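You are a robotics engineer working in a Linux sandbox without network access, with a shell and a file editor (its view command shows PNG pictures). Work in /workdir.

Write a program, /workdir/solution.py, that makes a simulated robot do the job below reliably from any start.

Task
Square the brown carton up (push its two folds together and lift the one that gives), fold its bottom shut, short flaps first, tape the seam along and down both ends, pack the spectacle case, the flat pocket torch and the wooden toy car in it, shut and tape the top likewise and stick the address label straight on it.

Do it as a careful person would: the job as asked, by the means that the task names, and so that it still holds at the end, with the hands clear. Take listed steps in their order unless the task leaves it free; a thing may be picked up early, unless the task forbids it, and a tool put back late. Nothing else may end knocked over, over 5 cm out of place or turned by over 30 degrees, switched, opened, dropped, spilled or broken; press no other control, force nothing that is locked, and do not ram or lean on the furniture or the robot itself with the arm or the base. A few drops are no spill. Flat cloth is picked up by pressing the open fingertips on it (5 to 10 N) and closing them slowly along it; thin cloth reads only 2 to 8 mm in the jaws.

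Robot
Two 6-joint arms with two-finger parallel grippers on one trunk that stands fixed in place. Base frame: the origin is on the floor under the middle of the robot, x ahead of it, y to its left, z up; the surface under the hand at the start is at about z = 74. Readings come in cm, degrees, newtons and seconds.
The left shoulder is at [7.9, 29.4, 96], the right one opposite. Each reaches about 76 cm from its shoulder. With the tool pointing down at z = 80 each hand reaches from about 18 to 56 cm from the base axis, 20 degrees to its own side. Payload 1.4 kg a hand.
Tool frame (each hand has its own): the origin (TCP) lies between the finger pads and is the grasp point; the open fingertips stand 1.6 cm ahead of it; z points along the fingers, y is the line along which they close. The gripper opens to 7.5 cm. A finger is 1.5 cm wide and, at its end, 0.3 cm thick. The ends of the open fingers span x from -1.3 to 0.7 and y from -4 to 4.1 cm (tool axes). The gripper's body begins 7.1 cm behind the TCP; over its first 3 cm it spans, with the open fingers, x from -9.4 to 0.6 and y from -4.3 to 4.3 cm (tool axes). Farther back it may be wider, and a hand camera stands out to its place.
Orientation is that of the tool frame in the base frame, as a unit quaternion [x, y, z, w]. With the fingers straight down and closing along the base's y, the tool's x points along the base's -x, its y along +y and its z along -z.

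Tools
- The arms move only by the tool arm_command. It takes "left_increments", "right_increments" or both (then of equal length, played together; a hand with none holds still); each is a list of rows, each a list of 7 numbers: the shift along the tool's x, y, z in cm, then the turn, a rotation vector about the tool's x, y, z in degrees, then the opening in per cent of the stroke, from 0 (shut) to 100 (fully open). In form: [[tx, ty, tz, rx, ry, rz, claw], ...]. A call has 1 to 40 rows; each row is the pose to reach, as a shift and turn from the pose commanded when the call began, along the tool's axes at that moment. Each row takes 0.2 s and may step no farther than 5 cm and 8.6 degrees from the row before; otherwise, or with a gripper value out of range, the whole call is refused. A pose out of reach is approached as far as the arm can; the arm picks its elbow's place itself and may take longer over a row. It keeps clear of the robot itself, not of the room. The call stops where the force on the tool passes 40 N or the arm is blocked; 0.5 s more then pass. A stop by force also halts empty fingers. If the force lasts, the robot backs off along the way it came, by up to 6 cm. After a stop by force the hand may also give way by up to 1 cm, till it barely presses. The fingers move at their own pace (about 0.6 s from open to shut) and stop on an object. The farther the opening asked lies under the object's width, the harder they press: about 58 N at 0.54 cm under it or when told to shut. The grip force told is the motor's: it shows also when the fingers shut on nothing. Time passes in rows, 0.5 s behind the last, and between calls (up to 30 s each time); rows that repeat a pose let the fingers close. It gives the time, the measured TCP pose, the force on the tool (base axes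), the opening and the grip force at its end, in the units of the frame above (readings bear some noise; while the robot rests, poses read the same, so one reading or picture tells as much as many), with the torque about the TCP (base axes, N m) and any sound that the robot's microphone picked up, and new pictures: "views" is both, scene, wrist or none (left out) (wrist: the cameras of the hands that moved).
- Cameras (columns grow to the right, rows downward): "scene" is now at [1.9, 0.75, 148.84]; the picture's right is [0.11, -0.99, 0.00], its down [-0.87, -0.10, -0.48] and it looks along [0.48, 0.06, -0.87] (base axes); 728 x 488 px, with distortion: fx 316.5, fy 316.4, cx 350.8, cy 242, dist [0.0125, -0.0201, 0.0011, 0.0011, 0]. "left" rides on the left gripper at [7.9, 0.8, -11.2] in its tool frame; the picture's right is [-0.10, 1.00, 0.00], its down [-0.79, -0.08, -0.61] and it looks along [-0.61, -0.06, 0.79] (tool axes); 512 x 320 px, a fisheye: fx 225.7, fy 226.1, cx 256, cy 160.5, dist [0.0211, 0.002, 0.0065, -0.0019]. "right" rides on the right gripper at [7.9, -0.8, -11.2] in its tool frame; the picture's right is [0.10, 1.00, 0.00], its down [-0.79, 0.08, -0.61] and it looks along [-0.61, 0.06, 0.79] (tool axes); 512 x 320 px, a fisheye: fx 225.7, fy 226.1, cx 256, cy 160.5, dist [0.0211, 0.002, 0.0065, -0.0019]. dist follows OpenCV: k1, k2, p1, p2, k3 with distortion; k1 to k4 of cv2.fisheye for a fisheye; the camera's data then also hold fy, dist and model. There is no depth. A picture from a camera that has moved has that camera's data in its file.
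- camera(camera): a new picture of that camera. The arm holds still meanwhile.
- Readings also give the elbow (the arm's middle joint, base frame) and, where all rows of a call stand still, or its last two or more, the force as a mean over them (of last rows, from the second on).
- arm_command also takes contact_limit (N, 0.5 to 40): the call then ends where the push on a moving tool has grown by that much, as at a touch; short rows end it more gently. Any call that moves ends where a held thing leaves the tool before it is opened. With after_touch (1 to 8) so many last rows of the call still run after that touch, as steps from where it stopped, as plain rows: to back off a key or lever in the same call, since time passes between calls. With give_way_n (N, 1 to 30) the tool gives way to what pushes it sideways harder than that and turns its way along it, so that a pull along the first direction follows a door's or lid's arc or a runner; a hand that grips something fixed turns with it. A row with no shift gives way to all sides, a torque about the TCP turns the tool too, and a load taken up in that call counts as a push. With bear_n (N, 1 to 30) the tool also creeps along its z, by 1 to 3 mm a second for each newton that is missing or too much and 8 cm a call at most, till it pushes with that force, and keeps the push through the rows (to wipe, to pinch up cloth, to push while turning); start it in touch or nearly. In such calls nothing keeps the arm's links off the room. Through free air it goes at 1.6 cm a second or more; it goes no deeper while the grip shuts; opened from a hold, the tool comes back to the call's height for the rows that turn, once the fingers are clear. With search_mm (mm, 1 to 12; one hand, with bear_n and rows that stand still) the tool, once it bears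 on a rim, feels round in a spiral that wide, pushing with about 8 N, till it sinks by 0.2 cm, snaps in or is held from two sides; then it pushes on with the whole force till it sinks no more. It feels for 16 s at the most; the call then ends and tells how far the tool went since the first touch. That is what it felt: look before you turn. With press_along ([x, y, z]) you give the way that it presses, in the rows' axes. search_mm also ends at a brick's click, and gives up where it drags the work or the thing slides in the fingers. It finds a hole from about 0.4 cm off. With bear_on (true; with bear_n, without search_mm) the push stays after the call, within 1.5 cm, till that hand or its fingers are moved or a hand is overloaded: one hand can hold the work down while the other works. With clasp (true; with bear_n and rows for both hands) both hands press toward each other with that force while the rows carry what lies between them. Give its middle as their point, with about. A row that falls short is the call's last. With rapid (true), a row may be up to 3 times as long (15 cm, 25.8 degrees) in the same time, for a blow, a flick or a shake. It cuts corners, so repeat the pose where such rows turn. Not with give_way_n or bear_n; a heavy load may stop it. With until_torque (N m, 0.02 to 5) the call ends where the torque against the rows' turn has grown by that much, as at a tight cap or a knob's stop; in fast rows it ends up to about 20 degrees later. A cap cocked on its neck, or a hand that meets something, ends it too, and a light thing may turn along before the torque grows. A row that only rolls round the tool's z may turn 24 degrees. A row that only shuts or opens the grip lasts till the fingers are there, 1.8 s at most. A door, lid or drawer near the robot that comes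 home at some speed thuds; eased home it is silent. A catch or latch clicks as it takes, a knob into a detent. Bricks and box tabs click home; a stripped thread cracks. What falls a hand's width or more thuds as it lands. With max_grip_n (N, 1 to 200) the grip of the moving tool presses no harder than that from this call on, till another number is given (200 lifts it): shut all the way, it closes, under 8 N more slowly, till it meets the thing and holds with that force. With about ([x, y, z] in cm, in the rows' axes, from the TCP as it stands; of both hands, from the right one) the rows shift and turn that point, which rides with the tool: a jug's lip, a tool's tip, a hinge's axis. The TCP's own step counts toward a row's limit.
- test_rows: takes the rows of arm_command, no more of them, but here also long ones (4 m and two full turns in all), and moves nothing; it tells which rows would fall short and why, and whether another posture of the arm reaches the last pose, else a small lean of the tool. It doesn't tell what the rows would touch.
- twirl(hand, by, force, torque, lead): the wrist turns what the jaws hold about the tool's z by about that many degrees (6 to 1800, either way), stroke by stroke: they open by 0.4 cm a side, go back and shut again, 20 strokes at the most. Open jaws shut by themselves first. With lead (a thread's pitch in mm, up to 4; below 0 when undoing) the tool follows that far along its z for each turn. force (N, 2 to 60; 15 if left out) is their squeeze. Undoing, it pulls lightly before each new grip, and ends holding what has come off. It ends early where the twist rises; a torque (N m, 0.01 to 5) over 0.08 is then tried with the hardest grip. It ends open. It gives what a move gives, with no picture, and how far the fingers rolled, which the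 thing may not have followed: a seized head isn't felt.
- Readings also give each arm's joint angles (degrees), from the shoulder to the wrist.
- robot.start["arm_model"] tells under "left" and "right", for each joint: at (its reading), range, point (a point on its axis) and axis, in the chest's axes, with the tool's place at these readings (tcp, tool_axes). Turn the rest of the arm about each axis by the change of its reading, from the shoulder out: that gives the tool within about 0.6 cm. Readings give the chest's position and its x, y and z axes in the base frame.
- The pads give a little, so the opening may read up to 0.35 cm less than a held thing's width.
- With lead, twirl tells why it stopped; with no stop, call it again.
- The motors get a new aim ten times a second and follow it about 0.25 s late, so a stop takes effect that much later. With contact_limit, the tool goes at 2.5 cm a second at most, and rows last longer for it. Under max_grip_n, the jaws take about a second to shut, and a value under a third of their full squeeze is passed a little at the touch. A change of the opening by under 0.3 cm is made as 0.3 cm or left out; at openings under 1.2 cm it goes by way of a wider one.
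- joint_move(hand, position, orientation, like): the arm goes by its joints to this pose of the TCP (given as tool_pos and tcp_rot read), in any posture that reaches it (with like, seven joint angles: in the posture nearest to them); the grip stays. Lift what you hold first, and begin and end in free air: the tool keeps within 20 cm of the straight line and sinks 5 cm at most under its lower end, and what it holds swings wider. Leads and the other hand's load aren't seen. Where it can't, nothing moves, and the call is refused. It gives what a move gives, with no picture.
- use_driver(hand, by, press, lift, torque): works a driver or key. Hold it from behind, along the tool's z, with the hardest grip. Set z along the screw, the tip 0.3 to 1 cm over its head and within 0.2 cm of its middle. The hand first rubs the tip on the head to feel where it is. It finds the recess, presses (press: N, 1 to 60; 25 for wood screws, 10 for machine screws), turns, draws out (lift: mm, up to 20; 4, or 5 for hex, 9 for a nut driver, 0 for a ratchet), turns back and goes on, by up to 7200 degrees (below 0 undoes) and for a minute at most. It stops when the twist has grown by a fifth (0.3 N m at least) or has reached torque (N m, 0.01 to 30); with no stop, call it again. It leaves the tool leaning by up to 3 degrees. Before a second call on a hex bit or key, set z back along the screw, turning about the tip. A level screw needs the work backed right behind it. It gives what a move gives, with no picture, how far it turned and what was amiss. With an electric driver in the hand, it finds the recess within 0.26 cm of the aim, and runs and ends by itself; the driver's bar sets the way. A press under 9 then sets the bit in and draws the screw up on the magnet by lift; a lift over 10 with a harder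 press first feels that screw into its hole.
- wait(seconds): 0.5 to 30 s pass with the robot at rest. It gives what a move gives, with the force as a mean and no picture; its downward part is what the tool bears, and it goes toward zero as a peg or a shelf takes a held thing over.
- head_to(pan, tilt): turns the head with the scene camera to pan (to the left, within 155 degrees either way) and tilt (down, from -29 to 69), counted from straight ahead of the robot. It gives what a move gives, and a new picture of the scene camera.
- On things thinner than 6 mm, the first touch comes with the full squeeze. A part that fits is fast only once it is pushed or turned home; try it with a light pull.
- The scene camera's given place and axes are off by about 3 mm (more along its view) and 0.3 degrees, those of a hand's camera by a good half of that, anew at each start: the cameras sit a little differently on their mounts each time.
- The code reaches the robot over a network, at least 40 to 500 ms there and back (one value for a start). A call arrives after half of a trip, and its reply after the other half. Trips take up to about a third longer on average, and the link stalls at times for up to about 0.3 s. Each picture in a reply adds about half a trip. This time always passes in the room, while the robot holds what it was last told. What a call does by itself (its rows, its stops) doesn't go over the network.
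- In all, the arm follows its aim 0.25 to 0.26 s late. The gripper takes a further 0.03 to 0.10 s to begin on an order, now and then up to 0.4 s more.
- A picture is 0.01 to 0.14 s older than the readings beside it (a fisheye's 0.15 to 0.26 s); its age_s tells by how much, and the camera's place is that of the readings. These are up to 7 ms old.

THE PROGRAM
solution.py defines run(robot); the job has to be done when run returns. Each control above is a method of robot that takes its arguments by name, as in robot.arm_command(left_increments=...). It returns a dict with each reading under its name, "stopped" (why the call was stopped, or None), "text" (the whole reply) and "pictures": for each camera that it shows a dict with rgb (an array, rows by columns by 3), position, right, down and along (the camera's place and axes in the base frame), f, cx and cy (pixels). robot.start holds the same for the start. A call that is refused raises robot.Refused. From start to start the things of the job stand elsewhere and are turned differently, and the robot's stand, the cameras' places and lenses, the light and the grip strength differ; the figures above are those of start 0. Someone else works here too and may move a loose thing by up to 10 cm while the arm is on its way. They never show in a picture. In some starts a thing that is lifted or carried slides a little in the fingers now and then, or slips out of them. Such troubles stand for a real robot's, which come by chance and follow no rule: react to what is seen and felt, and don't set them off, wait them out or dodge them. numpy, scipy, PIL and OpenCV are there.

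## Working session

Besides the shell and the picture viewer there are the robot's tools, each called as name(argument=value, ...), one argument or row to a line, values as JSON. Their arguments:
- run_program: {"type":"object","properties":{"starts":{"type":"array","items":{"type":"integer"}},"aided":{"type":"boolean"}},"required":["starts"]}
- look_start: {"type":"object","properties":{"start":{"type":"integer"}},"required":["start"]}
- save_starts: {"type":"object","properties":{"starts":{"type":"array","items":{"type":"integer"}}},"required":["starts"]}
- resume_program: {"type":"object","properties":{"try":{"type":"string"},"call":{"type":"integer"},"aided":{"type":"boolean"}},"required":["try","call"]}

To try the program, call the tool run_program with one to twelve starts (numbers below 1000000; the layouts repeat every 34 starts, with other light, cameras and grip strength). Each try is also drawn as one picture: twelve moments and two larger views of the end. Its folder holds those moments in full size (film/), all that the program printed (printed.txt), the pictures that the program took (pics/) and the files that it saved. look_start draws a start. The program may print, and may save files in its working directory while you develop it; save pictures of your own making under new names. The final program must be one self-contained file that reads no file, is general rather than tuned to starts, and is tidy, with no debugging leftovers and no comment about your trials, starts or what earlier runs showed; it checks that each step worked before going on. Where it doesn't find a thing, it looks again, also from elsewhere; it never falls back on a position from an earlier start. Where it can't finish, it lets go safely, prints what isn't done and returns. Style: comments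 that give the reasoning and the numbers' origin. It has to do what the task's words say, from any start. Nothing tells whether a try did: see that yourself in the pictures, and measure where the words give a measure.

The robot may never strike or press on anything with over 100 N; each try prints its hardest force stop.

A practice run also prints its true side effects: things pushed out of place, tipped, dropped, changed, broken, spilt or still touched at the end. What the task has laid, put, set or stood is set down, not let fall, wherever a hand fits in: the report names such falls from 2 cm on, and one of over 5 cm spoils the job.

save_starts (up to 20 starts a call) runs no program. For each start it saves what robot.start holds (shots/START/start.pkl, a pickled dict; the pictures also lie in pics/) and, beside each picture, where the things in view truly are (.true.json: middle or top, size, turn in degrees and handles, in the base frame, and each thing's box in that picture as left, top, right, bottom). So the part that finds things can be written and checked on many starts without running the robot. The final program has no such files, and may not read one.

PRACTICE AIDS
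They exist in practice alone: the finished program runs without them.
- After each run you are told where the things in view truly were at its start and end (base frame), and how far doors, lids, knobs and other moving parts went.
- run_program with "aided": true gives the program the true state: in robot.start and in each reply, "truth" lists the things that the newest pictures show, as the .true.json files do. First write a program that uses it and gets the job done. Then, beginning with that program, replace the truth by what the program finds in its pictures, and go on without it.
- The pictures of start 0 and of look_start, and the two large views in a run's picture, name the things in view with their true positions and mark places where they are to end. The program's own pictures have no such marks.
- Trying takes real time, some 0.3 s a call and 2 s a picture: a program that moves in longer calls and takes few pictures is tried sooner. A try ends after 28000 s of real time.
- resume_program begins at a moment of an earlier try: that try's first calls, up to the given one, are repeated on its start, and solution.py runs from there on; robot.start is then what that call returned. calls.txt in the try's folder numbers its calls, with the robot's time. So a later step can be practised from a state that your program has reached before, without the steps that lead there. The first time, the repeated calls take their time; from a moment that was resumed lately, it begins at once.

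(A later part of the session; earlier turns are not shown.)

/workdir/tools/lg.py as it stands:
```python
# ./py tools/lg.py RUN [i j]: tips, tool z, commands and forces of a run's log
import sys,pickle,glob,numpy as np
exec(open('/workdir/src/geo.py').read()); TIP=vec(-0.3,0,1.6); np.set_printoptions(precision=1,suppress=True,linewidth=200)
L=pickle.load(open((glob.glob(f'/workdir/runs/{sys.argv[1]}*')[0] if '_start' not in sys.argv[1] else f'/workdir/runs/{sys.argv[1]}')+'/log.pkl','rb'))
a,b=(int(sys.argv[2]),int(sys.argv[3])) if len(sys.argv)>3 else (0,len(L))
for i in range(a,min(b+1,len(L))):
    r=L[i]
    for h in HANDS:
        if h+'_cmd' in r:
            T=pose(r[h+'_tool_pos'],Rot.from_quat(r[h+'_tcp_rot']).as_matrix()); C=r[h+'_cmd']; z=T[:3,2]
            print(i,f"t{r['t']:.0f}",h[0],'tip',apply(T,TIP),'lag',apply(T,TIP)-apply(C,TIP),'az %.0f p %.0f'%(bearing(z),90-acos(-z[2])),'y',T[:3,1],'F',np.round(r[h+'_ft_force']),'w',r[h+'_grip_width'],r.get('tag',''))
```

View /tmp/k.png

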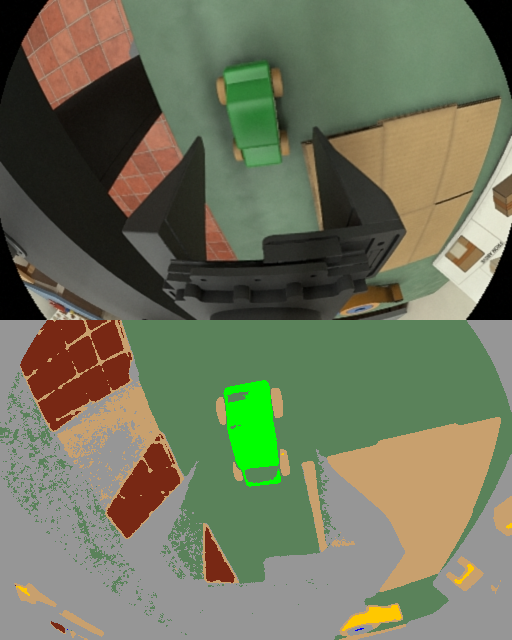

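```bash
cd /workdir && ./py tools/lg.py 071_start0 22 70 | cut -c1-150; cat tools/dry.py
```

```text
22 t66 l tip [36.8  1.9 75.8] lag [ 0.  -0.   0.1] az -35 p 54 y [-0.1  0.9 -0.5] F [0. 0. 1.] w 0.0 
22 t66 r tip [ 37.3 -41.8  75.9] lag [-0.   0.1  0.1] az 91 p 62 y [-0.   0.9  0.5] F [0. 0. 1.] w 0.0 
23 t67 l tip [36.8  1.9 75.4] lag [0.  0.  0.1] az -35 p 54 y [-0.1  0.9 -0.5] F [-1. -0.  1.] w 0.0 
23 t67 r tip [ 37.3 -41.8  75.6] lag [-0.   0.1  0.1] az 91 p 62 y [-0.   0.9  0.5] F [-1.  1.  0.] w 0.0 
24 t68 l tip [36.7  1.9 75.2] lag [-0.1 -0.   0.1] az -35 p 54 y [-0.1  0.9 -0.5] F [-0.  0.  1.] w 0.0 
24 t68 r tip [ 37.3 -41.8  75.3] lag [0.  0.1 0.2] az 91 p 62 y [-0.   0.9  0.5] F [-1.  1.  0.] w 0.0 
25 t68 l tip [36.7  1.9 74.8] lag [-0.1  0.   0. ] az -35 p 54 y [-0.1  0.9 -0.4] F [-1. -0.  0.] w 0.0 
25 t68 r tip [ 37.3 -41.8  75.1] lag [-0.   0.   0.2] az 91 p 62 y [-0.   0.9  0.5] F [-0. -0.  0.] w 0.0 
26 t69 l tip [36.7  1.9 74.7] lag [-0.1 -0.   0.2] az -35 p 55 y [-0.1  0.9 -0.4] F [-5.  6. 14.] w 0.0 
26 t69 r tip [ 37.2 -41.8  74.7] lag [-0.1  0.   0.1] az 91 p 62 y [-0.   0.9  0.5] F [ 0. -0.  1.] w 0.0 
27 t70 r tip [ 37.3 -41.8  74.4] lag [-0.1  0.   0.1] az 91 p 62 y [-0.   0.9  0.5] F [0. 1. 1.] w 0.0 
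28 t71 r tip [ 37.2 -41.8  74.1] lag [-0.1  0.   0.1] az 91 p 62 y [-0.   0.9  0.5] F [-2.  2.  0.] w 0.0 
29 t71 r tip [ 37.2 -41.9  73.8] lag [-0.1 -0.   0.1] az 91 p 62 y [-0.   0.9  0.5] F [0. 0. 1.] w 0.0 
30 t72 r tip [ 37.2 -41.8  73.5] lag [-0.1  0.1  0.1] az 91 p 62 y [-0.   0.9  0.5] F [-2.  1.  1.] w 0.0 
31 t73 r tip [ 37.2 -41.7  73.4] lag [-0.1  0.1  0.3] az 91 p 62 y [-0.   0.9  0.5] F [-0.  0.  4.] w 0.0 
32 t74 r tip [ 37.2 -41.6  73.4] lag [-0.1  0.2  0.6] az 91 p 61 y [-0.   0.9  0.5] F [-0. -1.  7.] w 0.0 
33 t75 l tip [36.6  1.8 74.8] lag [-0.2  0.5 -0.1] az -35 p 56 y [-0.1  0.9 -0.4] F [-4.  5.  7.] w 0.0 
33 t75 r tip [ 37.5 -41.2  74.1] lag [ 0.1 -0.1 -0.2] az 91 p 62 y [-0.   0.9  0.5] F [-0. -1. -1.] w 0.0 
34 t76 l tip [36.6  1.7 74.8] lag [-0.2  0.5 -0.1] az -35 p 55 y [-0.1  0.9 -0.4] F [-3.  5.  8.] w 0.0 
34 t76 r tip [ 37.5 -41.1  74.3] lag [ 0.1 -0.  -0.2] az 91 p 62 y [-0.   0.9  0.5] F [-0. -0. -1.] w 0.0 
35 t77 l tip [36.5  1.6 74.6] lag [-0.4  2.1 -0.4] az -29 p 58 y [-0.2  0.9 -0.4] F [-11.  17.  28.] w 0.0 
35 t77 r tip [ 37.3 -39.4  74.3] lag [-0.1 -0.1 -0.1] az 91 p 62 y [-0.   0.9  0.5] F [ 1. -1. -1.] w 0.0 
36 t78 l tip [37.2 -0.7 76.5] lag [-0.1  0.2 -0.2] az -42 p 50 y [-0.1  0.8 -0.5] F [ 0. -1. -2.] w 0.0 
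36 t78 r tip [ 36.8 -37.4  75.2] lag [ 0.  -0.1 -0.2] az 92 p 57 y [0.  0.8 0.5] F [ 2. -1. -1.] w 0.0 
37 t80 l tip [35.1  2.1 83.7] lag [-0.1 -0.   0. ] az -43 p 50 y [-0.1  0.8 -0.5] F [ 0.  0. -1.] w 0.0 
37 t80 r tip [ 34.9 -40.3  82.2] lag [ 0.2 -0.  -0.2] az 91 p 57 y [0.  0.8 0.5] F [ 1.  0. -2.] w 0.0 
38 t85 l tip [  9.5  54.6 102.1] lag [ 0.1  0.3 -0.2] az 83 p 80 y [-1.   0.1  0. ] F [ 1.  0. -1.] w 0.0 
39 t88 r tip [  9.5 -54.5 102.2] lag [ 0.1 -0.1 -0.2] az -81 p 80 y [1.  0.1 0. ] F [ 1. -2.  1.] w 0.0 
41 t107 l tip [36.8  3.5 80.2] lag [-0.1  0.2 -0. ] az -46 p 50 y [-0.1  0.8 -0.5] F [-2.  1.  1.] w 0.0 
42 t110 r tip [ 37.2 -40.6  80.1] lag [-0.1 -0.3 -0.1] az 91 p 62 y [0.  0.9 0.5] F [-2.  1.  0.] w 0.0 
44 t112 l tip [37.1  3.2 75.9] lag [0.1 0.1 0.1] az -46 p 50 y [-0.1  0.8 -0.6] F [0. 0. 1.] w 0.0 
44 t112 r tip [ 37.4 -40.1  76. ] lag [ 0.  -0.1  0.1] az 90 p 62 y [-0.   0.9  0.5] F [-1.  0.  2.] w 0.0 
45 t113 l tip [37.1  3.2 75.6] lag [0.  0.1 0.1] az -46 p 50 y [-0.1  0.8 -0.6] F [-1.  0.  1.] w 0.0 
45 t113 r tip [ 37.3 -40.1  75.8] lag [-0.  -0.1  0.2] az 91 p 62 y [-0.   0.9  0.5] F [ 0. -0.  0.] w 0.0 
46 t114 l tip [37.1  3.2 75.2] lag [0.  0.2 0. ] az -46 p 50 y [-0.1  0.8 -0.6] F [1. 1. 0.] w 0.0 
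46 t114 r tip [ 37.3 -40.   75.4] lag [-0.  -0.   0.1] az 91 p 62 y [-0.   0.9  0.5] F [-1. -0.  0.] w 0.0 
47 t114 l tip [37.1  3.1 74.9] lag [0.  0.1 0. ] az -46 p 50 y [-0.1  0.8 -0.6] F [-1.  1.  3.] w 0.0 
47 t114 r tip [ 37.4 -40.1  75.1] lag [ 0.  -0.1  0.1] az 91 p 62 y [-0.   0.9  0.5] F [ 0. -0.  1.] w 0.0 
48 t115 l tip [37.   3.1 74.9] lag [-0.   0.1  0.3] az -47 p 49 y [-0.1  0.8 -0.6] F [-4.  6. 12.] w 0.0 
48 t115 r tip [ 37.4 -40.1  74.9] lag [ 0.1 -0.1  0.2] az 91 p 62 y [-0.   0.9  0.5] F [-0.  0.  0.] w 0.0 
49 t116 r tip [ 37.4 -40.   74.6] lag [ 0.1 -0.   0.2] az 91 p 62 y [-0.   0.9  0.5] F [0. 0. 1.] w 0.0 
50 t117 r tip [ 37.4 -40.   74.4] lag [ 0.  -0.   0.3] az 91 p 62 y [-0.   0.9  0.5] F [ 0. -0.  0.] w 0.0 
51 t118 r tip [ 37.3 -40.1  74. ] lag [-0.1 -0.1  0.2] az 91 p 62 y [-0.   0.9  0.5] F [-2.  1.  1.] w 0.0 
52 t118 r tip [ 37.3 -40.   73.6] lag [-0.  -0.   0.1] az 91 p 62 y [-0.   0.9  0.5] F [-2.  1.  1.] w 0.0 
53 t119 r tip [ 37.3 -40.   73.4] lag [-0.  -0.   0.3] az 91 p 62 y [-0.   0.9  0.5] F [-2.  1.  4.] w 0.0 
54 t120 r tip [ 37.3 -40.   73.4] lag [-0.   0.   0.5] az 91 p 62 y [-0.   0.9  0.5] F [-1. -1.  8.] w 0.0 
55 t121 l tip [37.   3.  74.9] lag [ 0.1  0.4 -0.1] az -46 p 50 y [-0.1  0.8 -0.5] F [-3.  5.  5.] w 0.0 
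55 t121 r tip [ 37.3 -39.8  74.4] lag [ 0.  -0.1 -0.1] az 90 p 62 y [-0.   0.9  0.5] F [ 1.  0. -1.] w 0.0 
56 t122 l tip [36.9  2.9 75. ] lag [ 0.   0.2 -0.1] az -46 p 50 y [-0.1  0.8 -0.5] F [-0. -1.  0.] w 0.0 
56 t122 r tip [ 37.3 -39.8  74.5] lag [ 0.  -0.1 -0.1] az 90 p 62 y [-0.   0.9  0.5] F [ 1. -0. -0.] w 0.0 
57 t123 l tip [37.   0.8 75.4] lag [ 0.1 -0.1  0.2] az -46 p 49 y [-0.1  0.8 -0.6] F [-0.  2.  2.] w 0.0 
57 t123 r tip [ 37.1 -38.1  74.6] lag [-0.1 -0.2 -0.1] az 91 p 62 y [-0.   0.9  0.5] F [ 1. -1. -1.] w 0.0 
58 t124 l tip [37.   0.7 75.2] lag [0.1 0.3 0. ] az -45 p 50 y [-0.1  0.8 -0.5] F [-2.  4.  3.] w 0.0 
58 t124 r tip [ 37.3 -37.9  74.4] lag [ 0.1 -0.5 -0.2] az 90 p 63 y [-0.   0.9  0.5] F [ 2. -3. -1.] w 0.0 
59 t124 l tip [37.1  0.6 75.1] lag [ 0.1  0.6 -0.1] az -45 p 51 y [-0.1  0.8 -0.5] F [-4. 10. 10.] w 0.0 
59 t124 r tip [ 37.4 -37.9  74.4] lag [ 0.1 -0.9 -0.3] az 90 p 64 y [-0.   0.9  0.4] F [ 2. -7.  1.] w 0.0 
60 t126 l tip [37.1  0.5 75.4] lag [-0.2  2.2 -1.7] az -46 p 50 y [-0.1  0.8 -0.6] F [ 1.  7. -1.] w 0.0 
60 t126 r tip [ 37.2 -37.9  74.7] lag [ 0.6 -2.3 -1.1] az 91 p 62 y [-0.   0.9  0.5] F [ 1. -6.  0.] w 0.0 
61 t127 l tip [37.1  0.3 75.4] lag [-0.3  3.9 -3.3] az -47 p 50 y [-0.1  0.8 -0.6] F [-2. 16.  2.] w 0.0 
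61 t127 r tip [ 37.  -37.6  74.8] lag [ 0.7 -3.9 -2. ] az 92 p 61 y [-0.   0.9  0.5] F [  2. -16.  -2.] w 0.0 
62 t129 l tip [37.1  0.2 75.5] lag [-0.2  5.5 -4.8] az -47 p 49 y [-0.1  0.8 -0.6] F [-3. 18.  1.] w 0.0 
62 t129 r tip [ 36.9 -37.4  74.8] lag [ 1.  -5.4 -3.2] az 93 p 61 y [-0.   0.9  0.5] F [ -2. -19.   0.] w 0.0 
63 t130 l tip [37.2 -0.  75.6] lag [ 0.   6.5 -6.1] az -47 p 49 y [-0.1  0.8 -0.6] F [-2. 27.  0.] w 0.0 
63 t130 r tip [ 36.7 -37.2  74.8] lag [ 1.  -6.5 -4.3] az 93 p 61 y [-0.   0.9  0.5] F [  0. -25.   0.] w 0.0 
64 t131 l tip [37.2 -0.  75.5] lag [ 0.   6.6 -6. ] az -47 p 49 y [-0.1  0.8 -0.6] F [-5. 30. 10.] w 0.0 
64 t131 r tip [ 36.7 -37.2  74.8] lag [ 1.  -6.5 -4.4] az 93 p 61 y [-0.   0.9  0.5] F [ -0. -28.   0.] w 0.0 
66 t132 l tip [37.2 -0.  75.5] lag [ 0.   6.5 -6. ] az -47 p 49 y [-0.1  0.8 -0.6] F [-4. 28.  7.] w 0.0 
66 t132 r tip [ 36.8 -37.3  75.3] lag [ 1.1 -6.5 -4.4] az 93 p 61 y [-0.   0.9  0.5] F [  0. -26.   0.] w 0.0 
68 t132 l tip [37.3 -0.1 75.5] lag [ 0.   6.2 -5.7] az -47 p 49 y [-0.1  0.8 -0.6] F [-4. 28.  8.] w 0.0 
68 t132 r tip [ 36.8 -37.3  76.1] lag [ 1.  -6.3 -4.1] az 92 p 61 y [-0.   0.9  0.5] F [  1. -25.   0.] w 0.0 
70 t134 l tip [37.3  0.1 75.4] lag [-0.   5.  -4.2] az -47 p 49 y [-0.1  0.8 -0.6] F [-2. 21. 10.] w 0.0 
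70 t134 r tip [ 36.8 -37.3  77.4] lag [ 0.7 -5.  -2.9] az 92 p 61 y [-0.   0.9  0.5] F [  1. -18.   2.] w 0.0 
# offline run of solution.py with a perfect robot and perception: ./py tools/dry.py [-v] layouts...
import sys,pickle,glob,os,copy,time,io,contextlib,numpy as np
from scipy.spatial.transform import Rotation as Rot
F=pickle.load(open('/workdir/view/found.pkl','rb')); src=open('/workdir/solution.py').read()
st0=pickle.load(open(glob.glob('/workdir/runs/040_start0/log.pkl')[0],'rb'))[0]
NAMES={'carton':'brown carton','tape gun':'blue tape gun','leaflet':'carton leaflet','label':'address label'}
def one(n):
    g={}; exec(src,g); g['DRY']=True; g['VERBOSE']='-vv' in sys.argv
    class R:
        class Refused(Exception): pass
        def __init__(s): s.s={k:v for k,v in st0.items() if k not in('pictures','truth')}; s.s['text']=''; s.s['stopped']=None; s.start=dict(s.s); s.calls=0
        def arm_command(s,**k):
            job=g['JOB'][0]; s.calls+=1
            for h in('left','right'):
                rows=k.get(h+'_increments')
                if rows:
                    r=rows[-1]; T=job.aim[h]@g['pose'](r[:3],g['from_rotvec'](r[3:6])); m=len(rows); last=np.eye(4)
                    for row in rows:
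                        M=g['pose'](row[:3],g['from_rotvec'](row[3:6])); d,a=g['gap'](last,M); last=M; assert d<=5 and a<=8.6,(d,a)
                    s.s[h+'_tool_pos']=list(T[:3,3]); s.s[h+'_tcp_rot']=list(Rot.from_matrix(T[:3,:3]).as_quat())
                    f=sys._getframe(); w=.3
                    while f:
                        if f.f_code.co_name=='take': w=sum(f.f_locals['widths'])/2
                        f=f.f_back
                    s.s[h+'_grip_width']=r[6]*.075 if r[6] else (s.s[h+'_grip_width'] if len(job.load[h]) else w)
            s.s['t']+=m*.2+.8; return dict(s.s)
        def __getattr__(s,n): return lambda **k:dict(s.s)
    J=g['Job']; slid=[]; _sl=g['slide_carton']
    g['slide_carton']=lambda job,goal:(_sl(job,goal),slid.append(goal))
    def look(s,*a,**k): s.outline=F[n]['outline']; s.robot.calls+=1
    def find(s,name,sight):
        if name not in s.places: s.put(name,slid[-1] if name=='carton' and slid else F[n][NAMES.get(name,name)])
        return True
    def see_carton(s,guess,*a,**k): s.put_carton(guess); return guess
    J.look,J.find,J.see_carton=look,find,see_carton
    if 'dry_patch' in g: g['dry_patch']()
    r=R(); out=io.StringIO(); t=time.time()
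    with contextlib.redirect_stdout(out): g['run'](r)
    lines=out.getvalue().split('\n')
    if not any(a.startswith('-v') for a in sys.argv):
        lim=float(os.environ.get('LIM',0.3))
        lines=[l for l in lines if l.startswith(('FAILED','  !!')) or l.startswith('  plan') and float(l.split()[1])<lim]
    b=g['JOB'][0].bench
    return f"{n}: t{r.s['t']:.0f} calls {r.calls} cpu {time.time()-t:.0f} bench {b[0,3]:.0f} {b[1,3]:.0f} {g['bearing'](b[:3,0]):.0f} moves {out.getvalue().count('== moved')}"+''.join(f" slid {T[0,3]:.0f} {T[1,3]:.0f} {g['bearing'](T[:3,0]):.0f}" for T in slid)+''.join('\n   '+l.strip()[:170] for l in lines if l.strip())
os.chdir('/tmp')
ns=[int(a) for a in sys.argv[1:] if a[0]!='-'] or range(34)
from multiprocessing import Pool
import re,collections
agg=collections.OrderedDict(); heads=[]
with Pool(2) as p:
    for n,o in zip(ns,p.imap(one,ns)):
        if any(a.startswith('-v') for a in sys.argv): print(o,flush=True); continue
        L=o.split('\n'); heads.append(re.sub(r' calls \d+| bench| t\d+','',L[0]))
        for l in L[1:]:
            l=l.strip()
            if l.startswith('plan'): w=l.split(); key=' '.join(w[2:]).split(' (')[0]+' '+' '.join(re.findall(r'[lr] [a-zA-Z0-9/ =-]+@\d+',l.split(')')[-1])); key=re.sub(r'=-?\d+','',key); v=w[1]
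            elif l.startswith('!!'): w=l.split(); key='margin '+w[3]+' '+w[-1]; v=w[4]
            else: key=l.split(" ['")[0][:90]+' '+l.split(" ['")[-1][-50:]; v=''
            agg.setdefault(key,[]).append(f'{n}:{v}' if v else str(n))
if '-h' in sys.argv: print(' | '.join(heads))
for k,v in agg.items(): print(k,'=>',' '.join(v[:8]),f'(+{len(v)-8})' if len(v)>8 else '')
```

```bash
cd /workdir && ls runs/071_start8/pics/*.png | tail -22; ls runs/071_start8/film; ./py tools/lg.py 071_start8 72 82 | cut -c1-150; cat tools/mont.py
```

```text
runs/071_start8/pics/036_scene.png
runs/071_start8/pics/040_scene.png
runs/071_start8/pics/063_scene.png
runs/071_start8/pics/065_scene.png
runs/071_start8/pics/067_scene.png
runs/071_start8/pics/069_scene.png
runs/071_start8/pics/071_scene.png
runs/071_start8/pics/073_scene.png
runs/071_start8/pics/075_scene.png
runs/071_start8/pics/077_scene.png
runs/071_start8/pics/079_scene.png
runs/071_start8/pics/086_scene.png
runs/071_start8/pics/087_scene.png
runs/071_start8/pics/091_scene.png
runs/071_start8/pics/096_scene.png
runs/071_start8/pics/097_scene.png
runs/071_start8/pics/098_scene.png
runs/071_start8/pics/099_scene.png
runs/071_start8/pics/100_scene.png
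runs/071_start8/pics/101_scene.png
runs/071_start8/pics/102_scene.png
runs/071_start8/pics/103_scene.png
00_0s.png
01_21s.png
02_41s.png
03_61s.png
04_78s.png
05_95s.png
06_102s.png
07_112s.png
08_140s.png
09_152s.png
10_159s.png
11_169s.png
73 t134 r tip [  9.6 -54.7 102.3] lag [ 0.2 -0.3 -0.1] az -81 p 80 y [1.  0.1 0. ] F [ 0. -1.  1.] w 0.0 
74 t140 l tip [ 34.7 -22.3  85.8] lag [-0.8 -0.1 -0.1] az -64 p 12 y [ 0.4 -0.   0.9] F [-0.  2.  2.] w 7.5 
76 t143 l tip [ 42.2 -22.5  88. ] lag [-0.8 -0.1 -0.5] az -63 p 12 y [ 0.4 -0.   0.9] F [-0.  0. -0.] w 7.5 
77 t145 l tip [ 42.2 -22.5  88. ] lag [-0.8 -0.1 -0.4] az -63 p 12 y [ 0.4 -0.   0.9] F [ 1. -0.  1.] w 3.42 
78 t151 l tip [ 52.2 -15.5  98.8] lag [-0.4 -0.8  1.5] az -62 p 26 y [ 0.8  0.5 -0.2] F [ 3. -3.  9.] w 3.36 
import sys,cv2,numpy as np
def mont(files,out,cols=3,scale=1.0,crop=None,labels=None):
    ims=[]
    for i,f in enumerate(files):
        im=cv2.imread(f) if isinstance(f,str) else f
        if crop: im=im[crop[1]:crop[3],crop[0]:crop[2]]
        im=cv2.resize(im,None,fx=scale,fy=scale,interpolation=cv2.INTER_AREA if scale<1 else cv2.INTER_CUBIC)
        lab=labels[i] if labels else (f[-22:] if isinstance(f,str) else str(i))
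        im=im.copy()
        cv2.putText(im,lab,(3,12),0,0.4,(0,0,0),3);cv2.putText(im,lab,(3,12),0,0.4,(0,255,255),1)
        ims.append(im)
    h=max(i.shape[0] for i in ims);w=max(i.shape[1] for i in ims)
    rows=(len(ims)+cols-1)//cols
    M=np.zeros((rows*h,cols*w,3),np.uint8)
    for i,im in enumerate(ims):
        M[(i//cols)*h:(i//cols)*h+im.shape[0],(i%cols)*w:(i%cols)*w+im.shape[1]]=im
    cv2.imwrite(out,M)
if __name__=='__main__':
    import argparse
    p=argparse.ArgumentParser();p.add_argument('out');p.add_argument('files',nargs='+');p.add_argument('-c',type=int,default=3);p.add_argument('-s',type=float,default=1);p.add_argument('--crop',type=int,nargs=4)
    a=p.parse_args();mont(a.files,a.out,a.c,a.s,a.crop)
```

```bash
cd /workdir && ./py tools/mont.py /tmp/m.png runs/071_start8/pics/087_scene.png runs/071_start8/pics/091_scene.png runs/071_start8/pics/096_scene.png -c 3 -s 1.5 --crop 200 60 560 400
```

```text
(no output)
```

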